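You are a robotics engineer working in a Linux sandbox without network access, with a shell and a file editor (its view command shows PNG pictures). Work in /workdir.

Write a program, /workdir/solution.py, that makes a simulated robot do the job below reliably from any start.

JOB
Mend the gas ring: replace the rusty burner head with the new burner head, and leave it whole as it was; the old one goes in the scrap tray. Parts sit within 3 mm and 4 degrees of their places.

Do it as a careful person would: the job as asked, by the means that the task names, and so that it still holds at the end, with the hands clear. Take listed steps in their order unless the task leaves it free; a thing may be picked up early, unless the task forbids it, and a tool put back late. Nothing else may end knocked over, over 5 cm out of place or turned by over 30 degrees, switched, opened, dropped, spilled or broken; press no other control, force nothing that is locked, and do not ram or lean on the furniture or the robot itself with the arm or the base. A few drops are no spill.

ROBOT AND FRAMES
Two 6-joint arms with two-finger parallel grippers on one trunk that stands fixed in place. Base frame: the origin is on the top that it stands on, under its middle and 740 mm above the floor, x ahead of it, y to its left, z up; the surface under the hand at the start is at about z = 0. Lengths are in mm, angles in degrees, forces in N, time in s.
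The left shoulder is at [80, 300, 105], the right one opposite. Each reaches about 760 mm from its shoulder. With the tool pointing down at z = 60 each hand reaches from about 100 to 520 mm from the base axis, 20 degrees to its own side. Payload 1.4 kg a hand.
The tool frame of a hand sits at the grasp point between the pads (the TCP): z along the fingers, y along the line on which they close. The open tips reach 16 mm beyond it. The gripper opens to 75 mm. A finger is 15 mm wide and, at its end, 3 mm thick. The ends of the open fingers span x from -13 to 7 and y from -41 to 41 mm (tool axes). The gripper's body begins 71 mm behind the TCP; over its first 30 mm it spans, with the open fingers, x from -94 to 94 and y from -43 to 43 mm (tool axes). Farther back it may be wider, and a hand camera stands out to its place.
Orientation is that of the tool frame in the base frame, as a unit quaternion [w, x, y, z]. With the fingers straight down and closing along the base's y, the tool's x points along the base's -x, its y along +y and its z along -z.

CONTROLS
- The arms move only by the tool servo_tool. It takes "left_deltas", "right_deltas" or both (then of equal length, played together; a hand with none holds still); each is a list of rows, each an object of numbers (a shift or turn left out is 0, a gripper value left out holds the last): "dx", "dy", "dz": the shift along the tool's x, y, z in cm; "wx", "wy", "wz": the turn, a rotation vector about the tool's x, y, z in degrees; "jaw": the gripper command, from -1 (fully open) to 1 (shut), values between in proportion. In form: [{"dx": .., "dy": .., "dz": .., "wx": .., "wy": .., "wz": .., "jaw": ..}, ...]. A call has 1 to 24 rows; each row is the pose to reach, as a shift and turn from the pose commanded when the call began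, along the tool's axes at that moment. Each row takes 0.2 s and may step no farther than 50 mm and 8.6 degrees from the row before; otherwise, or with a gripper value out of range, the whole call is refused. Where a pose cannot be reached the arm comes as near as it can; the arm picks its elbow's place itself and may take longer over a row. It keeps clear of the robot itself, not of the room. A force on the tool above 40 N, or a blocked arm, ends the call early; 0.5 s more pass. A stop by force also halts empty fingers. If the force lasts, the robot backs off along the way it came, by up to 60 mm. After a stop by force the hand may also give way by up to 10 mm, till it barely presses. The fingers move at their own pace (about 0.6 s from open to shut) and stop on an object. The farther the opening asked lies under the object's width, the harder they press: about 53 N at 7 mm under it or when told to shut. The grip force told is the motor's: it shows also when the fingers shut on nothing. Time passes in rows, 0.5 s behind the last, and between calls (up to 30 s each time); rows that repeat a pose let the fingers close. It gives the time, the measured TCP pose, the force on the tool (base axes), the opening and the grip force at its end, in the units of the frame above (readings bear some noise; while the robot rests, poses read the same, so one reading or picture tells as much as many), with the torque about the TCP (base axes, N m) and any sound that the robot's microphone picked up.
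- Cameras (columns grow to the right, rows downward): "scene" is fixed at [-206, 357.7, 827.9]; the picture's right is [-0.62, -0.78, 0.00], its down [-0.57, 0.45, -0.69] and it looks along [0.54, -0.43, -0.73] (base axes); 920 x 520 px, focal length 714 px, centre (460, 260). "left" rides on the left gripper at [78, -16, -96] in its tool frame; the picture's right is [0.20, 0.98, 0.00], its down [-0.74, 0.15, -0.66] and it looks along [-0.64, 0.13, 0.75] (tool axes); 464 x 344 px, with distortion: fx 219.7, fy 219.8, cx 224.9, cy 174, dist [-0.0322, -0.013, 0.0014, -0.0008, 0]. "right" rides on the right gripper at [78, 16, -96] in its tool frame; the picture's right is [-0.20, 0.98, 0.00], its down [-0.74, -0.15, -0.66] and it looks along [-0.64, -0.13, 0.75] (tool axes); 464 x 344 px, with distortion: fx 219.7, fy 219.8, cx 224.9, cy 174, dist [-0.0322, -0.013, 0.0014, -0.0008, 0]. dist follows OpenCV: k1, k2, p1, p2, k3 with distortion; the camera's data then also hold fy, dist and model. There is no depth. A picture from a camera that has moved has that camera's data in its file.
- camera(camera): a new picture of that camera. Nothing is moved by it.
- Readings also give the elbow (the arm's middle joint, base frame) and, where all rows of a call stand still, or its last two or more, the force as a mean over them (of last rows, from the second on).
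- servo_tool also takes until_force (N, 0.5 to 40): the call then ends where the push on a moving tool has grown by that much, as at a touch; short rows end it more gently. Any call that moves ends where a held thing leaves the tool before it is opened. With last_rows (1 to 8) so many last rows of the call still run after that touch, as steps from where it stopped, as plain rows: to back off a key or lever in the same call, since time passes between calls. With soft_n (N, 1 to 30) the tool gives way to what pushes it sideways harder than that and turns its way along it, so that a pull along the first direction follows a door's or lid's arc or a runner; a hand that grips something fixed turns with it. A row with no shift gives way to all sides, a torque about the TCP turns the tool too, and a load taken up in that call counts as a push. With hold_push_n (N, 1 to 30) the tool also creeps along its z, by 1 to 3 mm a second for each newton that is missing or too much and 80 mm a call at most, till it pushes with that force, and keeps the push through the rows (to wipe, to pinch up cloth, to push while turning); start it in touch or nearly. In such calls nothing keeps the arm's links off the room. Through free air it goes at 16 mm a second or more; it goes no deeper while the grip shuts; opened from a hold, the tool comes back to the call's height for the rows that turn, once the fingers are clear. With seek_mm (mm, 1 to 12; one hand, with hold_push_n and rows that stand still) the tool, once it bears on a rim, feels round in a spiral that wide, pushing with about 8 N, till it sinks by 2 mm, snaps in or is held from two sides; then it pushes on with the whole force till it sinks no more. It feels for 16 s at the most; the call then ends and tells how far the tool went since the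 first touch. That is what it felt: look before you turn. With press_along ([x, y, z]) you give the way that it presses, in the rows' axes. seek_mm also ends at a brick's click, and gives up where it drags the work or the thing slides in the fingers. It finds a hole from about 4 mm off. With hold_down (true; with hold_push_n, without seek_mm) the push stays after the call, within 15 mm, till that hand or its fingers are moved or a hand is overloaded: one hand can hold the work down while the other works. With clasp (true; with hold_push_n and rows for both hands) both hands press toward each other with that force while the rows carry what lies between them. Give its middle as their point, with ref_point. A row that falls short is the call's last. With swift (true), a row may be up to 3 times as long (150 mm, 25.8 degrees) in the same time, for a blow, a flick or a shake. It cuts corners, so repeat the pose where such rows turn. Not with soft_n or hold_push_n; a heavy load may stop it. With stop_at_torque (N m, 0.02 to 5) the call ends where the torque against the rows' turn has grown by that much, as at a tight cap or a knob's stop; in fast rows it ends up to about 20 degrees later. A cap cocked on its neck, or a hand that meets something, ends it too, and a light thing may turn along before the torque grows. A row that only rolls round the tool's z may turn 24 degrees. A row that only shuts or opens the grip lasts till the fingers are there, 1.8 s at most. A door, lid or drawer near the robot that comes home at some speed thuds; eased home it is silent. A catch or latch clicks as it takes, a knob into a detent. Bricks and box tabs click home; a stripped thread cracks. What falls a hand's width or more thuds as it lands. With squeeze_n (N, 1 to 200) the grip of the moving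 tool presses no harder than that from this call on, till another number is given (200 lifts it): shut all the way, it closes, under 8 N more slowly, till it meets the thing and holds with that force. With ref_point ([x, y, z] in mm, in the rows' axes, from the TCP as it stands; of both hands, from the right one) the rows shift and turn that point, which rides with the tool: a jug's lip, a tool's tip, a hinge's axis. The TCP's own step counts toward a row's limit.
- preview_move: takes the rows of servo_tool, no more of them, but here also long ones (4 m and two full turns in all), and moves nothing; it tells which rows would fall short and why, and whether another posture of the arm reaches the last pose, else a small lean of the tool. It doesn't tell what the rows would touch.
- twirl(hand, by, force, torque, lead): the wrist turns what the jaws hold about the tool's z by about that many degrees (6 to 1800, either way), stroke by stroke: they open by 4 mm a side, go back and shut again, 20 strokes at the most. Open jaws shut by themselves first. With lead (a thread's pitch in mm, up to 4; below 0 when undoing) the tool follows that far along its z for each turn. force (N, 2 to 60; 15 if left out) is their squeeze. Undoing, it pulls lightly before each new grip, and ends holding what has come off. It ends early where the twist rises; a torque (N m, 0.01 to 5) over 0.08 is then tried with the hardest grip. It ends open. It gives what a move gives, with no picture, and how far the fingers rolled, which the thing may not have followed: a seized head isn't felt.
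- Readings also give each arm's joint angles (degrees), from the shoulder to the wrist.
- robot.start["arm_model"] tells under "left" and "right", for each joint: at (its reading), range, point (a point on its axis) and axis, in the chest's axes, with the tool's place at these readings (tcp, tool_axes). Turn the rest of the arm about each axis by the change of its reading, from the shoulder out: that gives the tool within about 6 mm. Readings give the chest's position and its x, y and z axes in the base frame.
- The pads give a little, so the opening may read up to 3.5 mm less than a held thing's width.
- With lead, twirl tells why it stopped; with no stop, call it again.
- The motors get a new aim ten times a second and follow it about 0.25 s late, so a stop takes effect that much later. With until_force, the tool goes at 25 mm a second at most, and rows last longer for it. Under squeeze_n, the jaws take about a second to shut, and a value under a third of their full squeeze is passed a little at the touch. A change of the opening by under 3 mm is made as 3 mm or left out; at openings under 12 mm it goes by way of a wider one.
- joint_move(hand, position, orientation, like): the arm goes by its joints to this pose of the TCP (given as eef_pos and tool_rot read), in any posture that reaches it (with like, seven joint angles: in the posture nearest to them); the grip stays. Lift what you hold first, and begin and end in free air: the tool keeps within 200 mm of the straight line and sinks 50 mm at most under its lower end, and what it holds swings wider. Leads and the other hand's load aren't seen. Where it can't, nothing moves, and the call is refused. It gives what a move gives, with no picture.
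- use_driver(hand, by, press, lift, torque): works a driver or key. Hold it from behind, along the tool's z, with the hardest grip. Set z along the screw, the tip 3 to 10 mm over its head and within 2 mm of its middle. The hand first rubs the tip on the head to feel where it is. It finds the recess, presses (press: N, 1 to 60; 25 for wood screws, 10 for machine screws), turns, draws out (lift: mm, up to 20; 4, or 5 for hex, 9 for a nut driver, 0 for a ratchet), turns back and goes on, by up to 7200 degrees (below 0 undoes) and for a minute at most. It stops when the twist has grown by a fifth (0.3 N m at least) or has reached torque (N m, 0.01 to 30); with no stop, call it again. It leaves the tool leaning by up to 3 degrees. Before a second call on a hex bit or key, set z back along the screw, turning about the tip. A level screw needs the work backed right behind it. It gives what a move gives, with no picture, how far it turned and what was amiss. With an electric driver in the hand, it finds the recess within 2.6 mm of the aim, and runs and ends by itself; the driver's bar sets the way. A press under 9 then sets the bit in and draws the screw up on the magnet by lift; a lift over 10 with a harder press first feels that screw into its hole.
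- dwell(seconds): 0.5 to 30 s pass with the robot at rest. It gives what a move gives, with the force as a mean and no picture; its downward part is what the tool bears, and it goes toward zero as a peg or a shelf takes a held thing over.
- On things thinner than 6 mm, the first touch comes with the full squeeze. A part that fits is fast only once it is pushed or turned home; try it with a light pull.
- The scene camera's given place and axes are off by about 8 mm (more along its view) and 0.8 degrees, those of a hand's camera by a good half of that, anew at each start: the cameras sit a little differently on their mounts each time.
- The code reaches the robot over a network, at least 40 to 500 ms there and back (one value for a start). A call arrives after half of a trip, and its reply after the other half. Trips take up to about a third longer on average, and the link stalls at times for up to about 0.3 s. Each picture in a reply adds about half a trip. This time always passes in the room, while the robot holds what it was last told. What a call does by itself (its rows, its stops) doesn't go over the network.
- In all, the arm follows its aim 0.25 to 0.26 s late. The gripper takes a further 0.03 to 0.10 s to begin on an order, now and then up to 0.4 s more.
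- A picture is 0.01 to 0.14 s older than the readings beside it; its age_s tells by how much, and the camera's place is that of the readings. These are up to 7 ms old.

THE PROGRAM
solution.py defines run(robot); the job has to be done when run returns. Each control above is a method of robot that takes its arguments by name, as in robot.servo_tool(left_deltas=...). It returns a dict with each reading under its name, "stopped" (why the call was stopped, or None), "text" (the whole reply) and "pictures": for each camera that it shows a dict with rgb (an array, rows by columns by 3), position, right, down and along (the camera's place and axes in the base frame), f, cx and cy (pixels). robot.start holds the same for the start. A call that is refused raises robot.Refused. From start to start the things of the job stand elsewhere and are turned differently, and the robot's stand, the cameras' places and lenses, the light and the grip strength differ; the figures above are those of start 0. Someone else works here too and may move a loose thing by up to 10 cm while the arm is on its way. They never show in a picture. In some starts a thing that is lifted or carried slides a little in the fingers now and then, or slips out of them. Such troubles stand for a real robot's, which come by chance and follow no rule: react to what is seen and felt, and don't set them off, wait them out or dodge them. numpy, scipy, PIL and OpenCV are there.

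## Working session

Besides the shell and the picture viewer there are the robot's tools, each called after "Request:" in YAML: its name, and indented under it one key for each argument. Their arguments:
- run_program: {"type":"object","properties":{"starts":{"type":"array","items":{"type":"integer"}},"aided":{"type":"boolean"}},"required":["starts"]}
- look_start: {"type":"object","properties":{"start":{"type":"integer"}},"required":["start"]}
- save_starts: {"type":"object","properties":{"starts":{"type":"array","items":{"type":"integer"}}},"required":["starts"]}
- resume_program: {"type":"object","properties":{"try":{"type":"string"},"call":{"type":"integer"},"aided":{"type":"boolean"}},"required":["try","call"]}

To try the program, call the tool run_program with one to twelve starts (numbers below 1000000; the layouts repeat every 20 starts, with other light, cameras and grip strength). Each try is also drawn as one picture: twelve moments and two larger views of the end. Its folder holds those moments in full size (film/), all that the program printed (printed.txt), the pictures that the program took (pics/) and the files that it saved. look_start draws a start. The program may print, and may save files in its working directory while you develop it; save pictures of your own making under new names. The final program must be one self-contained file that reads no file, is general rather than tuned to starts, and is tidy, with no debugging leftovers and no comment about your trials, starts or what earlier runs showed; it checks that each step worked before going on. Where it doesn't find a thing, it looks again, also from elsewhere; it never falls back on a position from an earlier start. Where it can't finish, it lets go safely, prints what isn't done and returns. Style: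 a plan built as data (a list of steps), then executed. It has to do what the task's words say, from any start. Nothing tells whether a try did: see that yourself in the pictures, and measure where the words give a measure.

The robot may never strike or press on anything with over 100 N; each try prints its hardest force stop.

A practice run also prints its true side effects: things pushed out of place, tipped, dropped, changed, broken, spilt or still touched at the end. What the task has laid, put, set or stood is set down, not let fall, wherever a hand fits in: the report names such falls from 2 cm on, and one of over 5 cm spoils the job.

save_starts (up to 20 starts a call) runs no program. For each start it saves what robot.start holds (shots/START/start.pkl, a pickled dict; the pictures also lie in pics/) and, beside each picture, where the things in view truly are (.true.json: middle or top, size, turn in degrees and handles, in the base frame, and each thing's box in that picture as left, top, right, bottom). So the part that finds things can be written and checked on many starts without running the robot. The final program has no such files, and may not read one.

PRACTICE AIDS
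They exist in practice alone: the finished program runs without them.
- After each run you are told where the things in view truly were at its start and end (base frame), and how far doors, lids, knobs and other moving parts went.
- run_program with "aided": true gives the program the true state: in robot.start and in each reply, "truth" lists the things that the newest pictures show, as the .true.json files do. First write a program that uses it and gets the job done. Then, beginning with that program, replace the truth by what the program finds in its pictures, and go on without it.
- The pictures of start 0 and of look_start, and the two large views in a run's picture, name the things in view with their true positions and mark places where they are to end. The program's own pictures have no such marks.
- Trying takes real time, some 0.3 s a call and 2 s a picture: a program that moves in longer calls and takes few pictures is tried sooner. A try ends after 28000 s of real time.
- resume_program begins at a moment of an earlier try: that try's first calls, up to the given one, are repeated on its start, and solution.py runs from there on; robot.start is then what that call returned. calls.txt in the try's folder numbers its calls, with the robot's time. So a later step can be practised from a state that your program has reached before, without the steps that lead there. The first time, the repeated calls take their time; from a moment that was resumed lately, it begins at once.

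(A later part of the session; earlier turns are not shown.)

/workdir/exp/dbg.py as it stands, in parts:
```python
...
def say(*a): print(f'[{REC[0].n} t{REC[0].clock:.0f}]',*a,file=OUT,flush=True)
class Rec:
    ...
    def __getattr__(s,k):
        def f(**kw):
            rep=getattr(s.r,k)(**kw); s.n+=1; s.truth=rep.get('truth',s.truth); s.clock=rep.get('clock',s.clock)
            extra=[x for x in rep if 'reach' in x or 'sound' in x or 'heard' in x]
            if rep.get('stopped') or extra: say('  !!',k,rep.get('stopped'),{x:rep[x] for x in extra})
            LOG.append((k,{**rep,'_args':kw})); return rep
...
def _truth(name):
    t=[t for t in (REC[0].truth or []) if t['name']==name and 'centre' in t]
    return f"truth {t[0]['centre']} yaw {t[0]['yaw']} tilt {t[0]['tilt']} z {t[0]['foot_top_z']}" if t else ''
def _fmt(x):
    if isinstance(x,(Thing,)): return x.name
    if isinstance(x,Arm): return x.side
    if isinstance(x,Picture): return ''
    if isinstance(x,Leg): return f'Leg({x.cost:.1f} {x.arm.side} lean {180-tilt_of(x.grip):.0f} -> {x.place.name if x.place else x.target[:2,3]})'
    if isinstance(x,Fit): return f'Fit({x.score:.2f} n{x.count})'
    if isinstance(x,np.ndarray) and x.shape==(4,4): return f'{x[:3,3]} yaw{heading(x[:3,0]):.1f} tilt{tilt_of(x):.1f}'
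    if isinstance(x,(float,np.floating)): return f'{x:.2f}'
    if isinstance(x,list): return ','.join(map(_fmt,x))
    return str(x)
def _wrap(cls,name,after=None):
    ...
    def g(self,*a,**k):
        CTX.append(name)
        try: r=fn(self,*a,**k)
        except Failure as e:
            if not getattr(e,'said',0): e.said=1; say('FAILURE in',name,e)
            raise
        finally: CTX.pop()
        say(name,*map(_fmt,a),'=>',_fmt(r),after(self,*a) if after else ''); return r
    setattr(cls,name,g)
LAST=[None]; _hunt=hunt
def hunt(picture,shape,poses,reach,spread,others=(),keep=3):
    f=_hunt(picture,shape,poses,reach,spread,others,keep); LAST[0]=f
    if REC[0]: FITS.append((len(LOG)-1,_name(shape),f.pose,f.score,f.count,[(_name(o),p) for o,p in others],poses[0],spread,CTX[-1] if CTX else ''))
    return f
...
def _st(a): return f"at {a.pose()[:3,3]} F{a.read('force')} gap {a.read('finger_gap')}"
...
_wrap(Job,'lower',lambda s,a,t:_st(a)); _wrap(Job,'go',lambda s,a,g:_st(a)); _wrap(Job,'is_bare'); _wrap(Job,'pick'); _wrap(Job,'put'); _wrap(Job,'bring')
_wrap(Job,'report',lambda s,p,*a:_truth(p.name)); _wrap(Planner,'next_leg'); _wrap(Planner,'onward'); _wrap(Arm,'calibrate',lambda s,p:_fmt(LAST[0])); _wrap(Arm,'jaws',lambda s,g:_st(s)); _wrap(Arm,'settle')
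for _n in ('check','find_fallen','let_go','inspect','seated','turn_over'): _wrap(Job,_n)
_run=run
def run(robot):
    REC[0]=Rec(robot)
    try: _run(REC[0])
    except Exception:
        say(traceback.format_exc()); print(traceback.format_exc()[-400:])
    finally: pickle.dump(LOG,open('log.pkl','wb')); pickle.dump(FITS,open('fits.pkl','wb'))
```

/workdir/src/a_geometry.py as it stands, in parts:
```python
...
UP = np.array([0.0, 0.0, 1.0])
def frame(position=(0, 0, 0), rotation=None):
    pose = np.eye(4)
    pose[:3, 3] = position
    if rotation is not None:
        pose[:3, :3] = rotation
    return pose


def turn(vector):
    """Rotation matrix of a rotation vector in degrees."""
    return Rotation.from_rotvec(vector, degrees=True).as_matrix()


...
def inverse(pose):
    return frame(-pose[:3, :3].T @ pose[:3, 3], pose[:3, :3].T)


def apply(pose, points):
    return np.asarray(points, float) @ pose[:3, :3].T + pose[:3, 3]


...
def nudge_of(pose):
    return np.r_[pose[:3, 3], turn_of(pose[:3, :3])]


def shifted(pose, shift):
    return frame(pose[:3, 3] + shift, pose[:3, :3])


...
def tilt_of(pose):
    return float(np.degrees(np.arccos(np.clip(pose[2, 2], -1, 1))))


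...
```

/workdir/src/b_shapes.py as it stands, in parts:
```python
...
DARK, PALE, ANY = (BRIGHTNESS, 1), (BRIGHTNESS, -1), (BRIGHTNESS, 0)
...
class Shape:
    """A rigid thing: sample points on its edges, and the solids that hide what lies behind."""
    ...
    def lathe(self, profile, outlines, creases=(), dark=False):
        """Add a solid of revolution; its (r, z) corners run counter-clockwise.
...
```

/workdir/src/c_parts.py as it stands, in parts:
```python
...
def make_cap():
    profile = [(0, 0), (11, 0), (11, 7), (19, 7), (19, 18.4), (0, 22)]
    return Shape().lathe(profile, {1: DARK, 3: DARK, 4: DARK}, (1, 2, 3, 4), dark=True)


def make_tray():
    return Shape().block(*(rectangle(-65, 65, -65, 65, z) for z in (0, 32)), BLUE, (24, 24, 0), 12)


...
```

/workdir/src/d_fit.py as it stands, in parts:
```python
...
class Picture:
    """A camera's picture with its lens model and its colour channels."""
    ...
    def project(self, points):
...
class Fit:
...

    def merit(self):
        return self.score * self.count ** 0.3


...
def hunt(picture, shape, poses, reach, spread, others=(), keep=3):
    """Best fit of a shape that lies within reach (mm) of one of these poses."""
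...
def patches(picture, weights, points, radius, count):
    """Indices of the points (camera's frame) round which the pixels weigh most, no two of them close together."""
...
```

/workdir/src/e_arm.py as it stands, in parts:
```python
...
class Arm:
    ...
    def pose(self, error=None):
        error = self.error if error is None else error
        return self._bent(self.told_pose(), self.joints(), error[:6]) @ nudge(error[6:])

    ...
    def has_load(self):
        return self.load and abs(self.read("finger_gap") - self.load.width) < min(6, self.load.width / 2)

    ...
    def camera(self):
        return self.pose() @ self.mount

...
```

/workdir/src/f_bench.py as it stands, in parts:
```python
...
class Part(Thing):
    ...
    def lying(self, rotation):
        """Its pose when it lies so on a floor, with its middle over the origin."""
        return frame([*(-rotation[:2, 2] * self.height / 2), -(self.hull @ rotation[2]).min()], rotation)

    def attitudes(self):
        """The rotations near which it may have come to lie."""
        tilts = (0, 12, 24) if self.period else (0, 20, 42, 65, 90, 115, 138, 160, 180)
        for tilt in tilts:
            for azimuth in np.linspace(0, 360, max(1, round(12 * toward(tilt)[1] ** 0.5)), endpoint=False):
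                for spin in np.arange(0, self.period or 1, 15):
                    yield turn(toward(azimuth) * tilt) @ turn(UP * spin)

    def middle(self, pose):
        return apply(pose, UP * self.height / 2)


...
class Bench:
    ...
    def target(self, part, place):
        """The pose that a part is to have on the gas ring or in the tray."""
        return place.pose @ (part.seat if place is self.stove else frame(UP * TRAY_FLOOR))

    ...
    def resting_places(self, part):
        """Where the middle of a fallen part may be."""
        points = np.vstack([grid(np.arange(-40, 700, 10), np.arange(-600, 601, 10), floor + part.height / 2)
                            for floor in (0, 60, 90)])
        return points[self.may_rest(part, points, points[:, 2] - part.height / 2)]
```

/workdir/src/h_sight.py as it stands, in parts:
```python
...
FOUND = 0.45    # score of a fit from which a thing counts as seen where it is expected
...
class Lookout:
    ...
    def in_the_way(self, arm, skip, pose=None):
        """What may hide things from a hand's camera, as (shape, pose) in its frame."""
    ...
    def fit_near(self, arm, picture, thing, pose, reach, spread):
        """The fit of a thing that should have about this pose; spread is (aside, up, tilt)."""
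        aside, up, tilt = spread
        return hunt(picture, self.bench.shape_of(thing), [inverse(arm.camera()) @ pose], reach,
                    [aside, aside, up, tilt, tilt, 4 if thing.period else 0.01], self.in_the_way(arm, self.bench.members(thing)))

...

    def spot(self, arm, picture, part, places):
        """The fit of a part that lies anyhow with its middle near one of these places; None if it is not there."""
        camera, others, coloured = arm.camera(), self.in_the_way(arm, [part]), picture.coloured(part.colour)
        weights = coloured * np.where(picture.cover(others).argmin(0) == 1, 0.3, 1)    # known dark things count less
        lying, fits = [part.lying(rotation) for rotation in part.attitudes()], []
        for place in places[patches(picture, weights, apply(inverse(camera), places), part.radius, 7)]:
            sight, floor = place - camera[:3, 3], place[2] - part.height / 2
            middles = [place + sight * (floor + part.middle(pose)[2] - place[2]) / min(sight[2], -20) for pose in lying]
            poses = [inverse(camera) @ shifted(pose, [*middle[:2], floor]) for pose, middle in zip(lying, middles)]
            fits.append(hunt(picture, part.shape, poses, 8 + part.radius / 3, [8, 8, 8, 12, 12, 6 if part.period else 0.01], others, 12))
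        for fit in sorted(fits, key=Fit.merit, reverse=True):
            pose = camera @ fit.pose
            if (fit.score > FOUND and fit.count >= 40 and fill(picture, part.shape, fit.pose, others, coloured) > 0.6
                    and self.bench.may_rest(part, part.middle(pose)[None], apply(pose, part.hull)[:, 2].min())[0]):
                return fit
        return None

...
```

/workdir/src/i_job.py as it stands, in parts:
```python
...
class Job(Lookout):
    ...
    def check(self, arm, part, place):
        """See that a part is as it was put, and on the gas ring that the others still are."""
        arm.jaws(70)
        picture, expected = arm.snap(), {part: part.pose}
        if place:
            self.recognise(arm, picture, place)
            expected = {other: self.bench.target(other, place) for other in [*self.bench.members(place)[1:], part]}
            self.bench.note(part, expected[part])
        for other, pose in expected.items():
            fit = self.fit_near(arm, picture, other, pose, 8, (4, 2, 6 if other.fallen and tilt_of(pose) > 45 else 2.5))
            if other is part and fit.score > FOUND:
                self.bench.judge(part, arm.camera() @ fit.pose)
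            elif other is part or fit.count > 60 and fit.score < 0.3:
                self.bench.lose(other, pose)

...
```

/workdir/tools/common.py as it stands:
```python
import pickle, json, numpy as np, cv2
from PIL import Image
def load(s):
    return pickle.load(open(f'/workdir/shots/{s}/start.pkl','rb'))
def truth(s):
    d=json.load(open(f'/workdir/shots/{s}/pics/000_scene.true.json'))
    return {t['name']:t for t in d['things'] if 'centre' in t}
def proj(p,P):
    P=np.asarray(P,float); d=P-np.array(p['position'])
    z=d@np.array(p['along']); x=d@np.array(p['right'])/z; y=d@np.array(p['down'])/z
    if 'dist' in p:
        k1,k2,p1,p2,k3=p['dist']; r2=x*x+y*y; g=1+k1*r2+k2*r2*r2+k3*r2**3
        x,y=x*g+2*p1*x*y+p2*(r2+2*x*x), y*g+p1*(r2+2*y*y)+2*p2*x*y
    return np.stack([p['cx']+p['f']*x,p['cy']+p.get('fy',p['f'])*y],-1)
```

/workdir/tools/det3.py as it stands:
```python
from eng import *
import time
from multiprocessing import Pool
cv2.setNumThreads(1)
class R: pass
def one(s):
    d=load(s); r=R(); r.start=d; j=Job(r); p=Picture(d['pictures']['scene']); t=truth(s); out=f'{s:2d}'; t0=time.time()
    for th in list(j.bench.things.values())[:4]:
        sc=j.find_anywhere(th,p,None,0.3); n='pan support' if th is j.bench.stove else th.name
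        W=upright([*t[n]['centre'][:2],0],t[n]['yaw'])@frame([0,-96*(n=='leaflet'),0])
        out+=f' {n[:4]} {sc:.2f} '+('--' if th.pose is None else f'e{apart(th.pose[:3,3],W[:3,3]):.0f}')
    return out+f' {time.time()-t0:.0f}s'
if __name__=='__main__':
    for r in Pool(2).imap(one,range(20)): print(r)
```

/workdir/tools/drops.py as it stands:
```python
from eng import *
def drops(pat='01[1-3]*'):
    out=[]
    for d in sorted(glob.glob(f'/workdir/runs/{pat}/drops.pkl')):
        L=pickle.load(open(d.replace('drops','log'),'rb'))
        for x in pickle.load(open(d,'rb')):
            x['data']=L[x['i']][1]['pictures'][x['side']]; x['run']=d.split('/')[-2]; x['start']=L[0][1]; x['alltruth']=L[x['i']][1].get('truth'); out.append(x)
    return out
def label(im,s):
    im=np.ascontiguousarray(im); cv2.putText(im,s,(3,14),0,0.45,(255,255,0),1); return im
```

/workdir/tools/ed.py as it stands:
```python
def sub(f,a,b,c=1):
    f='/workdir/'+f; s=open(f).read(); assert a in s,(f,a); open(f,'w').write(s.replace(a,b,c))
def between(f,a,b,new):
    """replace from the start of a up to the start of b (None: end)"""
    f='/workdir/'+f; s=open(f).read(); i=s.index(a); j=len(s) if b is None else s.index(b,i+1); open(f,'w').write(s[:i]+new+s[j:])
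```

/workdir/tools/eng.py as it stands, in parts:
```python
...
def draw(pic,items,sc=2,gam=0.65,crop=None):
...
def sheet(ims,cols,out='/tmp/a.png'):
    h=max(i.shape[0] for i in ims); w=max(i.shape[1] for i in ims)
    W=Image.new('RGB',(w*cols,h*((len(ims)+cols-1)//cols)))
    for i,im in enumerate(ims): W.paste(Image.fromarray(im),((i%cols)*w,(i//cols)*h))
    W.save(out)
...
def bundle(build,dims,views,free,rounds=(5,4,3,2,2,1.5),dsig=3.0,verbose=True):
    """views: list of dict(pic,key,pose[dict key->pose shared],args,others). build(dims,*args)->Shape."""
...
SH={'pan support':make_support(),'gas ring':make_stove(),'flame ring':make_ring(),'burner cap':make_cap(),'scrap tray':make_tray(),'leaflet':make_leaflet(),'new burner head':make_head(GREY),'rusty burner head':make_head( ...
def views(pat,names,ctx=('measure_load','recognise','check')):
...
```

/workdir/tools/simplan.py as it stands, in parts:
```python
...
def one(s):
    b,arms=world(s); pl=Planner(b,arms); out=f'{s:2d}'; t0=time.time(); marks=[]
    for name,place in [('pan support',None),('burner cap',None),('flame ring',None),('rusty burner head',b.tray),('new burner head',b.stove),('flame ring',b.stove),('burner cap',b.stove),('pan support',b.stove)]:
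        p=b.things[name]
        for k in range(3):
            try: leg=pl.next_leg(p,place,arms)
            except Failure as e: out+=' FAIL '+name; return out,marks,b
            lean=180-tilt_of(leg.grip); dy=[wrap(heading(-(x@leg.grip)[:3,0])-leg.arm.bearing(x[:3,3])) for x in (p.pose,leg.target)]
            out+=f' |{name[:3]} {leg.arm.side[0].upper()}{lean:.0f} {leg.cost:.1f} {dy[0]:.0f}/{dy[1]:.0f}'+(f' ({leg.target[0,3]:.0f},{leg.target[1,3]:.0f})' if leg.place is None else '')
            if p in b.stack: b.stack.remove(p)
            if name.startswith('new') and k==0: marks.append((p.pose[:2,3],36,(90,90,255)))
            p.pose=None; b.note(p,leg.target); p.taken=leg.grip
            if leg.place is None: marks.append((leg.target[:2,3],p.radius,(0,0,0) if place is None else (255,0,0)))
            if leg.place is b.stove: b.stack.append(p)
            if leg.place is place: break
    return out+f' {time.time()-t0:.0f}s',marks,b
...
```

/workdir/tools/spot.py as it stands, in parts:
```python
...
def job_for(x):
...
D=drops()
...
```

View /tmp/a.png

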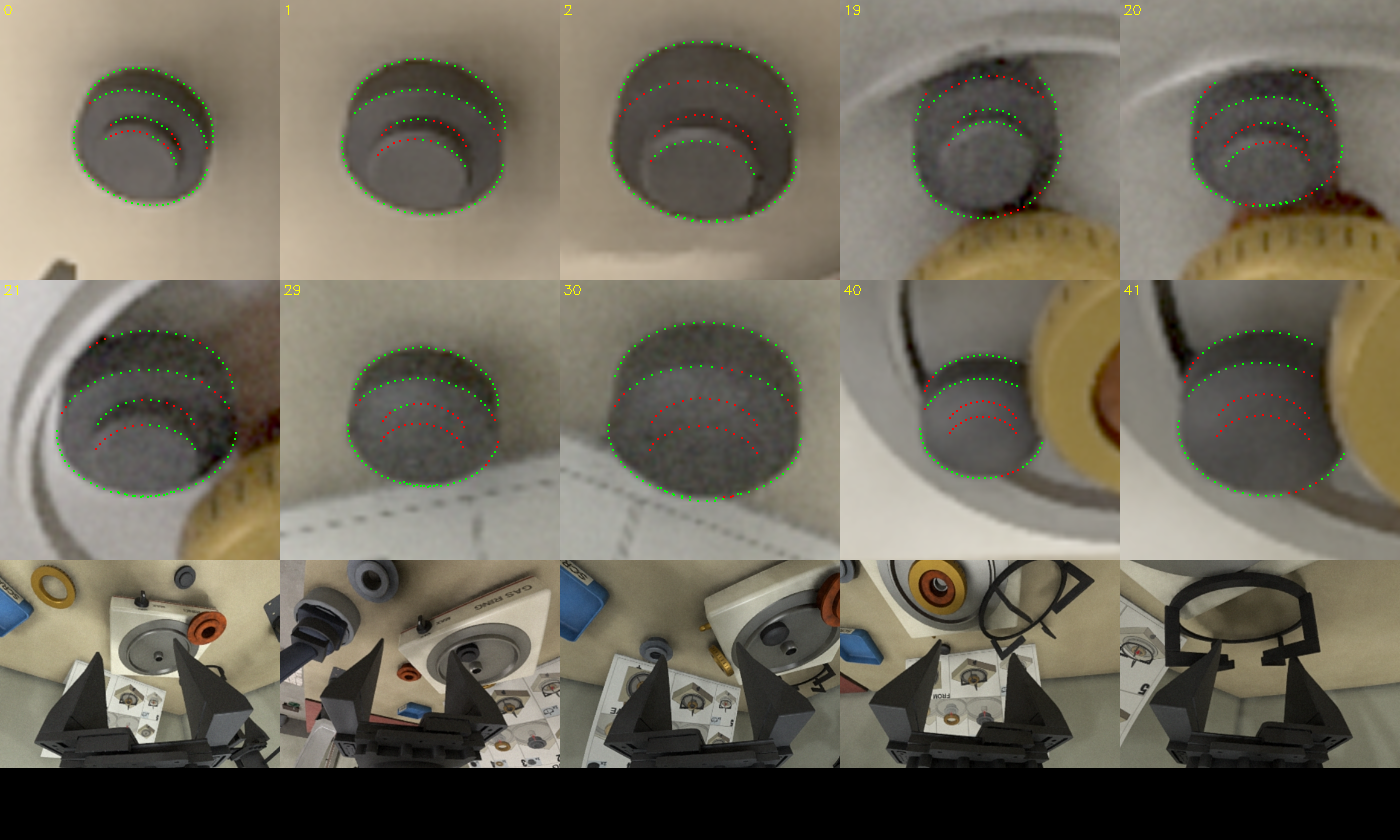

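```bash
cd /workdir && export OMP_NUM_THREADS=1 OPENBLAS_NUM_THREADS=1 && cat > /tmp/t.py <<'E'
import sys; sys.path.insert(0,'/workdir/tools')
from spot import *
V=[]
for i in (0,1,2,19,20,21):
    x=D[i]; j,arm,part=job_for(x); p=Picture(x['data']); t=x['truth']
    places=j.bench.resting_places(part); places=places[np.linalg.norm((places-t['centre'])[:,:2],axis=1)<45]
    fit=j.spot(arm,p,part,places); oth=j.in_the_way(arm,[part])
    f2=hunt(p,part.shape,[fit.pose@frame([0,0,25],turn([180,0,0]))],5,[4,4,4,6,6,0.01],oth)
    f=max((fit,f2),key=lambda f:tilt_of(arm.camera()@f.pose))
    V.append(dict(pic=p,key=i,pose=f.pose,others=oth,spread=[5,5,5,2,2,0.01]))
def build(d):
    return Shape().lathe([(0,0),(d['rp']-1.5,0),(d['rp'],d['zc']),(d['rp'],d['zr']),(19,d['zr']),(19,18.4),(0,22)],{1:DARK,4:DARK,5:DARK},(2,3,4,5),dark=True)
d,P=bundle(build,dict(rp=11,zc=2,zr=7),V,['rp','zc','zr'],rounds=(3,2,2,1.5,1.5))
sh=build(d); ims=[]
for v in V:
    c=v['pic'].project(apply(P[v['key']],[0,0,11])).astype(int); ims.append(draw(v['pic'],[(sh,P[v['key']],v['others'])],6,0.45,(c[0]-30,max(0,c[1]-30),c[0]+30,c[1]+30)))
sheet(ims,3)
E
python /tmp/t.py
```

```text
Traceback (most recent call last):
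  File "/tmp/t.py", line 13, in <module>
    d,P=bundle(build,dict(rp=11,zc=2,zr=7),V,['rp','zc','zr'],rounds=(3,2,2,1.5,1.5))
        ~~~~~~^^^^^^^^^^^^^^^^^^^^^^^^^^^^^^^^^^^^^^^^^^^^^^^^^^^^^^^^^^^^^^^^^^^^^^^
  File "/workdir/tools/eng.py", line 41, in bundle
    e=visible_edges(pic,sh,pre@pose,v.get('others',())); tab={x.tobytes():i for i,x in enumerate(sh.edges)}; idx=[tab[x.tobytes()] for x in e]
                                                                                                                  ~~~^^^^^^^^^^^^^
KeyError: b'\x00\x00\x00\x00\x00\x003@\x00\x00\x00\x00\x00\x00\x00\x00\x00\x00\x00\x00\x00\x00\x1c@\x00\x00\x00\x00\x00\x00\x00\x00\x00\x00\x00\x00\x00\x00\xf0?\x00\x00\x00\x00\x00\x00\x00\x00\x00\x00\x00\x00\x00\x00\x00\x00\x00\x00\x00\x00\x00\x00\x00\x00\x00\x00\x00\x00\x00\x00\xf0\xbf\x00\x00\x00\x00\x00\x00\xf0?\x00\x00\x00\x00\x00\x00\x00\x00\x00\x00\x00\x00\x00\x00\x00\x00\x00\x00\x00\x00\x00\x00\x00\x00\x00\x00\x00\x00\x00\x00\x00\x00\x01'
```

View /tmp/a.png

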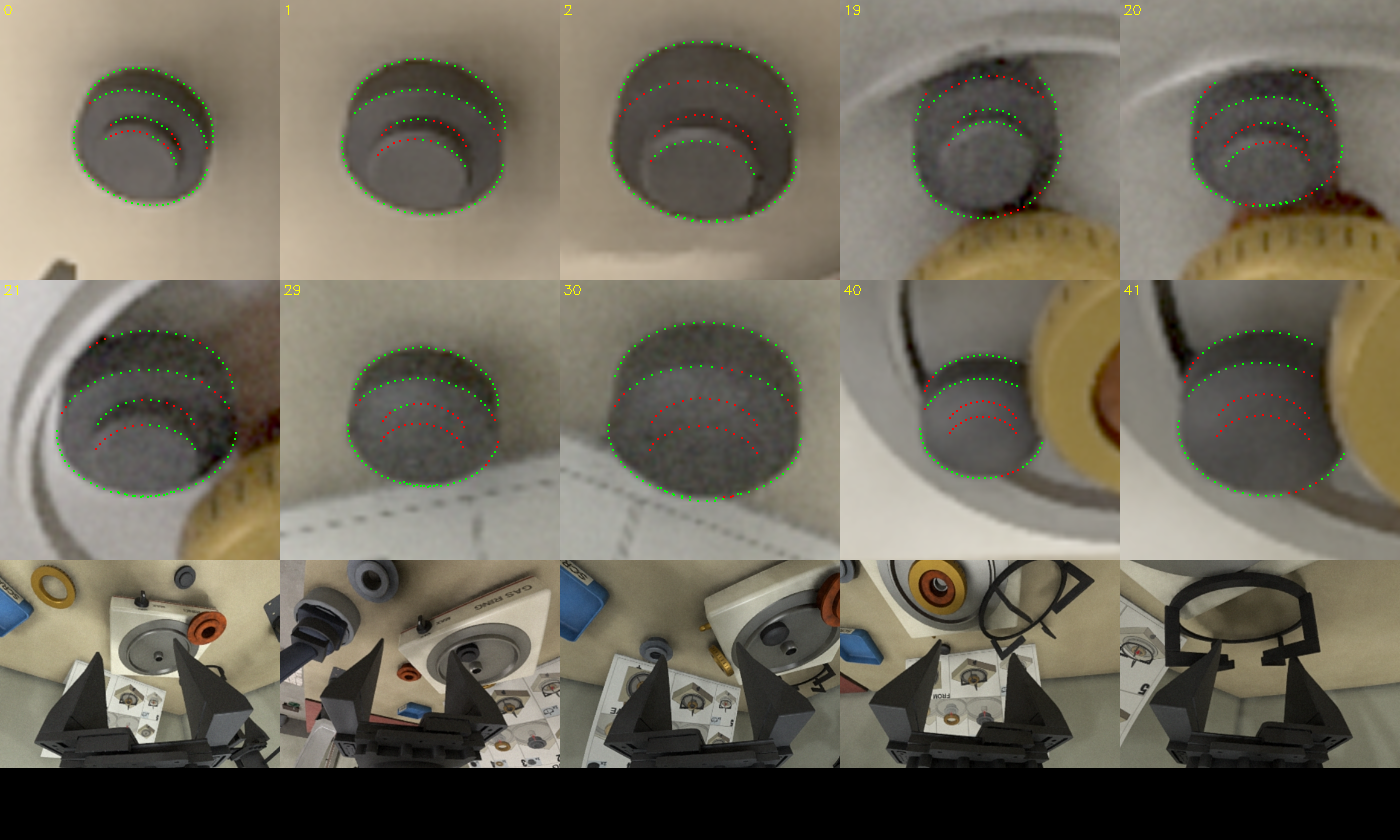

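```bash
cd /workdir && export OMP_NUM_THREADS=1 OPENBLAS_NUM_THREADS=1 && python - <<'E'
import sys; sys.path.insert(0,'/workdir/tools')
from ed import *
sub('tools/eng.py',"tab={x.tobytes():i for i,x in enumerate(sh.edges)}; idx=[tab[x.tobytes()] for x in e]","K=lambda x:x['point'].tobytes()+x['faces'].tobytes()+x['outline'].tobytes(); tab={K(x):i for i,x in enumerate(sh.edges)}; idx=[tab[K(x)] for x in e]")
E
python /tmp/t.py
```

```text
score 0.81 min 0.68 rp=11.89(0.15) zc=1.70(0.41) zr=7.29(0.27)
```

View /tmp/a.png

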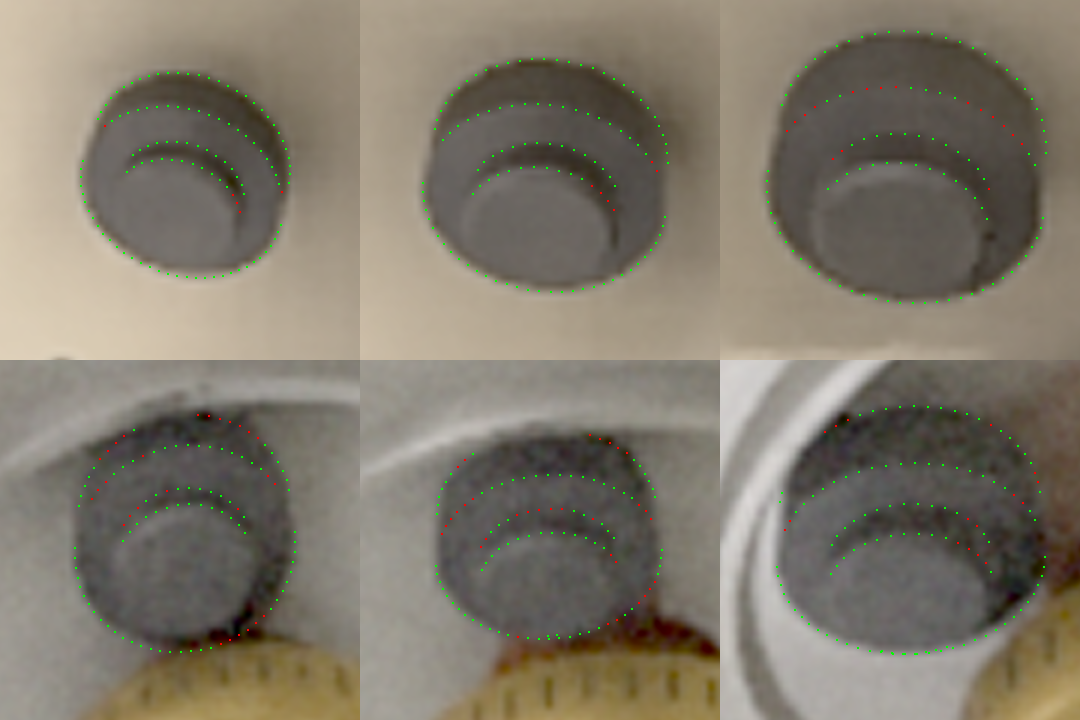

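```bash
cd /workdir && export OMP_NUM_THREADS=1 OPENBLAS_NUM_THREADS=1 && python - <<'E'
import sys; sys.path.insert(0,'/workdir/tools')
from ed import *
between('src/c_parts.py','    profile = [(0, 0), (11, 0)','def make_tray','''    profile = [(0, 0), (10.4, 0), (11.9, 1.7), (11.9, 7), (19, 7), (19, 18.4), (0, 22)]
    return Shape().lathe(profile, {1: DARK, 4: DARK, 5: DARK}, (2, 3, 4, 5), dark=True)


''')
sub('src/d_fit.py','return self.score * self.count ** 0.3','return (self.score - 0.3) * self.count')
between('src/h_sight.py','        lying, fits = [part.lying','        for fit in sorted','''        lying, fits = [part.lying(rotation) for rotation in part.attitudes()], []
        reach, spread = 8 + part.radius / 3, [8, 8, 8, 12, 12, 6 if part.period else 0.01]
        for place in places[patches(picture, weights, apply(inverse(camera), places), part.radius, 7)]:
            sight, floor = place - camera[:3, 3], place[2] - part.height / 2
            middles = [place + sight * (floor + part.middle(pose)[2] - place[2]) / min(sight[2], -20) for pose in lying]
            poses = [inverse(camera) @ shifted(pose, [*middle[:2], floor]) for pose, middle in zip(lying, middles)]
            fit = hunt(picture, part.shape, poses, reach, spread, others, 12)
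            flipped = fit.pose @ frame(UP * (part.height + 2), turn([180, 0, 0]))
            fits += [fit, hunt(picture, part.shape, [flipped], 6, spread, others)]
''')
E
python tools/spot.py "[0,1,2,3,6,7,8,12,13,14,19,20,21,22,28,29,30,31,32,33,40,41,42,43,44,45]"
cat > /tmp/t.py <<'E'
import sys; sys.path.insert(0,'/workdir/tools')
from eng import *
from multiprocessing import Pool
V=views('009*',['burner cap','flame ring'],('recognise',))
def one(i):
    v=V[i]; sh=SH[v['name']]; sp=[8,8,8,12,12,0.01]; h=sh.corners[:,2].max()
    a=hunt(v['pic'],sh,[v['pose']],6,sp,v['others']); b=hunt(v['pic'],sh,[a.pose@frame(UP*(h+2),turn([180,0,0]))],6,sp,v['others'])
    return v['name'],v['score'],a.score,b.merit()/a.merit()
R=Pool(2).map(one,range(len(V)))
for n in('burner cap','flame ring'):
    r=np.array([x[1:] for x in R if x[0]==n]); print(n,len(r),r.mean(0).round(2),np.sort(r[:,2])[-6:].round(2))
E
python /tmp/t.py; python tools/det3.py
```

```text
0 21 burner cap   far  true tilt 180: sc 0.94 n116 fill 0.96 tilt 179 low 1 err [-4.8 -8.1  0.6] 5s
1 21 burner cap   near true tilt 180: sc 0.92 n116 fill 0.95 tilt 179 low 2 err [-5.3 -8.4  1.8] 5s
2 21 burner cap   side true tilt 180: sc 0.80 n116 fill 1.00 tilt 179 low 2 err [-4.6 -7.4  2.1] 5s
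3 21 flame ring   far  true tilt None: sc 0.74 n214 fill 0.94 tilt 179 low -3 err [ 342.8 -185.6    5.1] 4s
6 22 burner cap   far  true tilt 21: sc 0.66 n88 fill 0.87 tilt 21 low 88 err [13.1  5.1 -1.6] 5s
7 22 burner cap   near true tilt 21: sc 0.76 n92 fill 0.93 tilt 20 low 91 err [11.3  4.4  0.5] 5s
8 22 burner cap   side true tilt 21: sc 0.47 n93 fill 0.68 tilt 148 low 95 err [ 1.9 -0.2  7.2] 5s
12 23 flame ring   far  true tilt 33: sc 0.67 n179 fill 0.95 tilt 33 low 57 err [ 8.8 -0.4 -5.3] 4s
13 23 flame ring   near true tilt 33: sc 0.66 n178 fill 0.95 tilt 33 low 60 err [ 5.8 -0.1 -1.8] 5s
14 23 flame ring   side true tilt 33: sc 0.69 n182 fill 0.87 tilt 33 low 61 err [ 4.6 -0.8 -0.5] 5s
19 25 burner cap   far  true tilt 180: sc 0.70 n105 fill 0.96 tilt 178 low 61 err [20.5  4.5 -1.4] 5s
20 25 burner cap   near true tilt 180: sc 0.68 n110 fill 1.00 tilt 179 low 60 err [21.2  3.4 -1.8] 6s
21 25 burner cap   side true tilt 180: sc 0.81 n118 fill 1.00 tilt 179 low 60 err [18.9  0.9 -2. ] 6s
22 25 flame ring   far  true tilt None: sc 0.78 n219 fill 0.99 tilt 179 low -3 err [470.2  27.2   5.7] 4s
28 26 burner cap   far  true tilt 0: sc 0.59 n93 fill 0.66 tilt 126 low 5 err [-15.4 222.2  14.1] 5s
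29 26 burner cap   near true tilt 0: sc 0.87 n88 fill 1.00 tilt 1 low -0 err [-3.2  1.6 -0.2] 6s
30 26 burner cap   side true tilt 0: sc 0.68 n128 fill 1.00 tilt 179 low 5 err [-4.   1.3  5.3] 5s
31 26 flame ring   far  true tilt 6: sc 0.88 n170 fill 1.00 tilt 6 low 66 err [-5.4  0.6 -0.3] 5s
32 26 flame ring   near true tilt 6: sc 0.84 n169 fill 0.97 tilt 6 low 67 err [-5.8  0.8  0.2] 5s
33 26 flame ring   side true tilt 6: sc 0.83 n169 fill 0.90 tilt 6 low 67 err [-6.4 -0.1  0.7] 5s
40 27 burner cap   far  true tilt 2: sc 0.86 n68 fill 1.00 tilt 2 low 61 err [ 2.2  1.1 -0.5] 5s
41 27 burner cap   near true tilt 2: sc 0.80 n69 fill 1.00 tilt 2 low 63 err [0.8 1.9 1.1] 5s
42 27 burner cap   side true tilt 2: sc 0.74 n56 fill 1.00 tilt 179 low 64 err [-0.7 -2.6  2.1] 4s
43 27 flame ring   far  true tilt 67: sc 0.69 n89 fill 0.93 tilt 68 low 1 err [-1.5  2.8  1.8] 4s
44 27 flame ring   near true tilt 67: sc 0.65 n100 fill 0.87 tilt 67 low -0 err [-0.2  1.9  0.6] 4s
45 27 flame ring   side true tilt 67: sc 0.73 n125 fill 0.98 tilt 67 low -7 err [ 7.2  2.4 -6.7] 4s
burner cap 18 [0.9  0.9  0.88] [0.87 0.89 0.89 0.9  0.96 0.99]
flame ring 50 [0.92 0.92 0.32] [0.35 0.36 0.37 0.4  0.47 0.48]
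 0 leaf 0.80 e14 pan  0.66 e7 scra 0.66 e7 new  0.79 e5 11s
 1 leaf 0.85 e25 pan  0.78 e21 scra 0.49 e15 new  0.35 e18 11s
 2 leaf 0.72 e15 pan  0.84 e12 scra 0.99 e17 new  0.79 e9 12s
 3 leaf 0.61 e32 pan  0.73 e25 scra 0.61 e20 new  0.79 e18 12s
 4 leaf 0.75 e26 pan  0.84 e19 scra 0.59 e22 new  0.49 e14 11s
 5 leaf 0.71 e7 pan  0.59 e7 scra 0.64 e8 new  0.77 e7 11s
 6 leaf 0.82 e21 pan  0.81 e20 scra 0.44 e13 new  0.84 e16 11s
 7 leaf 0.67 e23 pan  0.79 e19 scra 0.51 e32 new  0.82 e23 12s
 8 leaf 0.72 e10 pan  0.86 e10 scra 0.30 -- new  0.77 e9 11s
 9 leaf 0.54 e32 pan  0.62 e7 scra 0.49 e35 new  0.69 e16 11s
10 leaf 0.77 e19 pan  0.80 e13 scra 0.65 e10 new  0.81 e12 11s
11 leaf 0.61 e17 pan  0.88 e22 scra 0.44 e18 new  0.84 e15 11s
12 leaf 0.95 e16 pan  0.86 e13 scra 0.45 e9 new  0.80 e12 11s
13 leaf 0.79 e23 pan  0.80 e23 scra 0.32 e33 new  0.75 e21 11s
14 leaf 0.75 e8 pan  0.87 e8 scra 0.40 e16 new  0.83 e8 12s
15 leaf 0.88 e19 pan  0.70 e16 scra 0.74 e30 new  0.90 e15 12s
16 leaf 0.74 e15 pan  0.78 e22 scra 0.49 e8 new  0.68 e1 11s
17 leaf 0.60 e24 pan  0.79 e21 scra 0.61 e9 new  0.69 e12 11s
18 leaf 0.75 e50 pan  0.81 e35 scra 0.69 e37 new  0.62 e33 11s
19 leaf 0.74 e35 pan  0.79 e24 scra 0.73 e34 new  0.82 e25 12s
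```

```bash
cd /workdir && export OMP_NUM_THREADS=1 OPENBLAS_NUM_THREADS=1 && python - <<'E'
import sys; sys.path.insert(0,'/workdir/tools')
from ed import *
sub('src/d_fit.py','''    def merit(self):
        return (self.score - 0.3) * self.count''','''    def merit(self, par=0.3):
        """Edge samples that are there, beyond a share that counts as chance."""
        return (self.score - par) * self.count''')
f='src/h_sight.py'
sub(f,'''            flipped = fit.pose @ frame(UP * (part.height + 2), turn([180, 0, 0]))
            fits += [fit, hunt(picture, part.shape, [flipped], 6, spread, others)]
''','''            fits.append(self.either_way_up(arm, picture, part, fit))
''')
sub(f,'''    def spot(self''','''    def either_way_up(self, arm, picture, part, fit):
        """A part's fit, or that of the part turned over if that is the better one."""
        flipped = arm.camera() @ fit.pose @ frame(UP * (part.height + 2), turn([180, 0, 0]))
        return max(fit, self.fit_near(arm, picture, part, flipped, 6, (8, 8, 12)), key=lambda fit: fit.merit(FOUND))

    def spot(self''')
sub('src/i_job.py','''            if other is part and fit.score > FOUND:
''','''            if other is part and fit.score > FOUND and (place or self.either_way_up(arm, picture, part, fit) is fit):
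''')
f='exp/dbg.py'
sub(f,'''            rep=getattr(s.r,k)(**kw); s.n+=1;''','''            cut=None
            for a in JOB[0].arms if JOB[0] and k=='servo_tool' and INJECT[1] else ():
                rows=kw.get(a.side+'_deltas')
                if rows and a.has_load() and 'jaw' not in rows[0] and (not INJECT[2] or a.load.name in INJECT[2]) and not a.load.fallen:
                    hit=np.flatnonzero(RNG[0].random(len(rows))<INJECT[0])
                    if len(hit) and len(rows)>4: cut=a; kw={a.side+'_deltas':rows[:hit[0]+1]}
            if cut:
                s.r.servo_tool(**kw); s.r.servo_tool(**{cut.side+'_deltas':[{'jaw':float(1-(cut.load.width+14)/37.6)}]*2}); s.n+=2
                kw={cut.side+'_deltas':[{'jaw':1.0}]*2}
            rep=getattr(s.r,k)(**kw); s.n+=1
            if cut: INJECT[1]-=1; rep=dict(rep); rep['stopped']='INJECTED drop'; print('injected',cut.load.name,(cut.pose()@cut.held)[:3,3].round())
            s.truth0=0;''')
sub(f,'LOG=[];','INJECT=[0,0,()]; RNG=[None]\nLOG=[];')
sub(f,'''    REC[0]=Rec(robot)
''','''    REC[0]=Rec(robot); RNG[0]=np.random.default_rng(int(abs(robot.start['left_eef_pos'][0]*1000+robot.start['right_eef_pos'][2]*10)))
''')
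between(f,"_wrap(Job,'report'","_run=run",'''_wrap(Planner,'next_leg'); _wrap(Planner,'onward'); _wrap(Arm,'calibrate',lambda s,p:_fmt(LAST[0])); _wrap(Arm,'jaws',lambda s,g:_st(s)); _wrap(Arm,'settle')
for _n in ('check','search','confirm','let_go','spot','fit_near','line_up'): _wrap(Job,_n)
_wrap(Bench,'judge',lambda s,p,x:f"{'FALLEN' if p.fallen else 'seated' if p in s.stack else 'standing'} miss {nudge_of(inverse(s.target(p,s.stove))@x) if p in s.stack else p.middle(x)} {_truth(p.name)}"); _wrap(Bench,'lose')
''')
sub(f,"-> {x.place.name if x.place else x.target[:2,3]})'","-> {x.place.name if x.place else x.target[:2,3]} tilt {tilt_of(x.target):.0f})'")
sub(f,"    if isinstance(x,Picture): return ''","    if isinstance(x,(Picture,)) or isinstance(x,np.ndarray) and x.ndim==2 and x.shape!=(4,4): return ''\n    if isinstance(x,tuple): return ','.join(map(_fmt,x))")
sub(f,"        say(name,*map","        if name!='fit_near' or CTX[-1] in('check','confirm'): say(name,*map")
sub(f,"CTX[-1] if CTX else ''))","next((c for c in CTX[::-1] if c!='fit_near'),'')))")
sub('tools/simplan.py',"p.pose=None; b.note","p.pose=None; b.note")
E
python tools/simplan.py 0 20 | cut -c1-260
```

```text
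 0 |pan L8 2.1 -13/-3 (340,431) |bur L8 1.7 0/-0 (484,335) |fla L8 4.4 -4/-43 (532,443) |rus L8 1.9 0/-0 (292,-37) |rus R8 0.3 20/0 |new L8 0.0 0/0 |fla L8 1.2 -43/-4 |bur L8 0.0 -0/0 |pan L8 0.3 -3/-13 8sTraceback (most recent call last):
  File "/workdir/tools/simplan.py", line 48, in <module>
    for c,rad,col in marks: cv2.circle(im,(int((650-c[1])/4),int((700-c[0])/4)),rad//4,col,1)
                            ~~~~~~~~~~^^^^^^^^^^^^^^^^^^^^^^^^^^^^^^^^^^^^^^^^^^^^^^^^^^^^^^^
cv2.error: OpenCV(4.12.0) :-1: error: (-5:Bad argument) in function 'circle'
> Overload resolution failed:
>  - Argument 'radius' is required to be an integer
>  - Argument 'radius' is required to be an integer

Exception ignored in: <function Pool.__del__ at 0x7f961a96d1c0>
Traceback (most recent call last):
OSError: [Errno 9] Bad file descriptor
```

```bash
cd /workdir && ls && wc -l src/*.py && cat tools/mk.sh
```

```text
__pycache__
exp
old
pics
runs
shots
solution.py
src
start0
tools
   89 src/a_geometry.py
  108 src/b_shapes.py
   77 src/c_parts.py
  229 src/d_fit.py
  195 src/e_arm.py
  216 src/f_bench.py
  143 src/g_plan.py
  248 src/h_sight.py
  231 src/i_job.py
 1536 total
#!/bin/bash
# mk.sh [extra files]: build solution.py
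cd /workdir; cat src/[a-z]_*.py "$@" > solution.py; python -m py_compile solution.py
```

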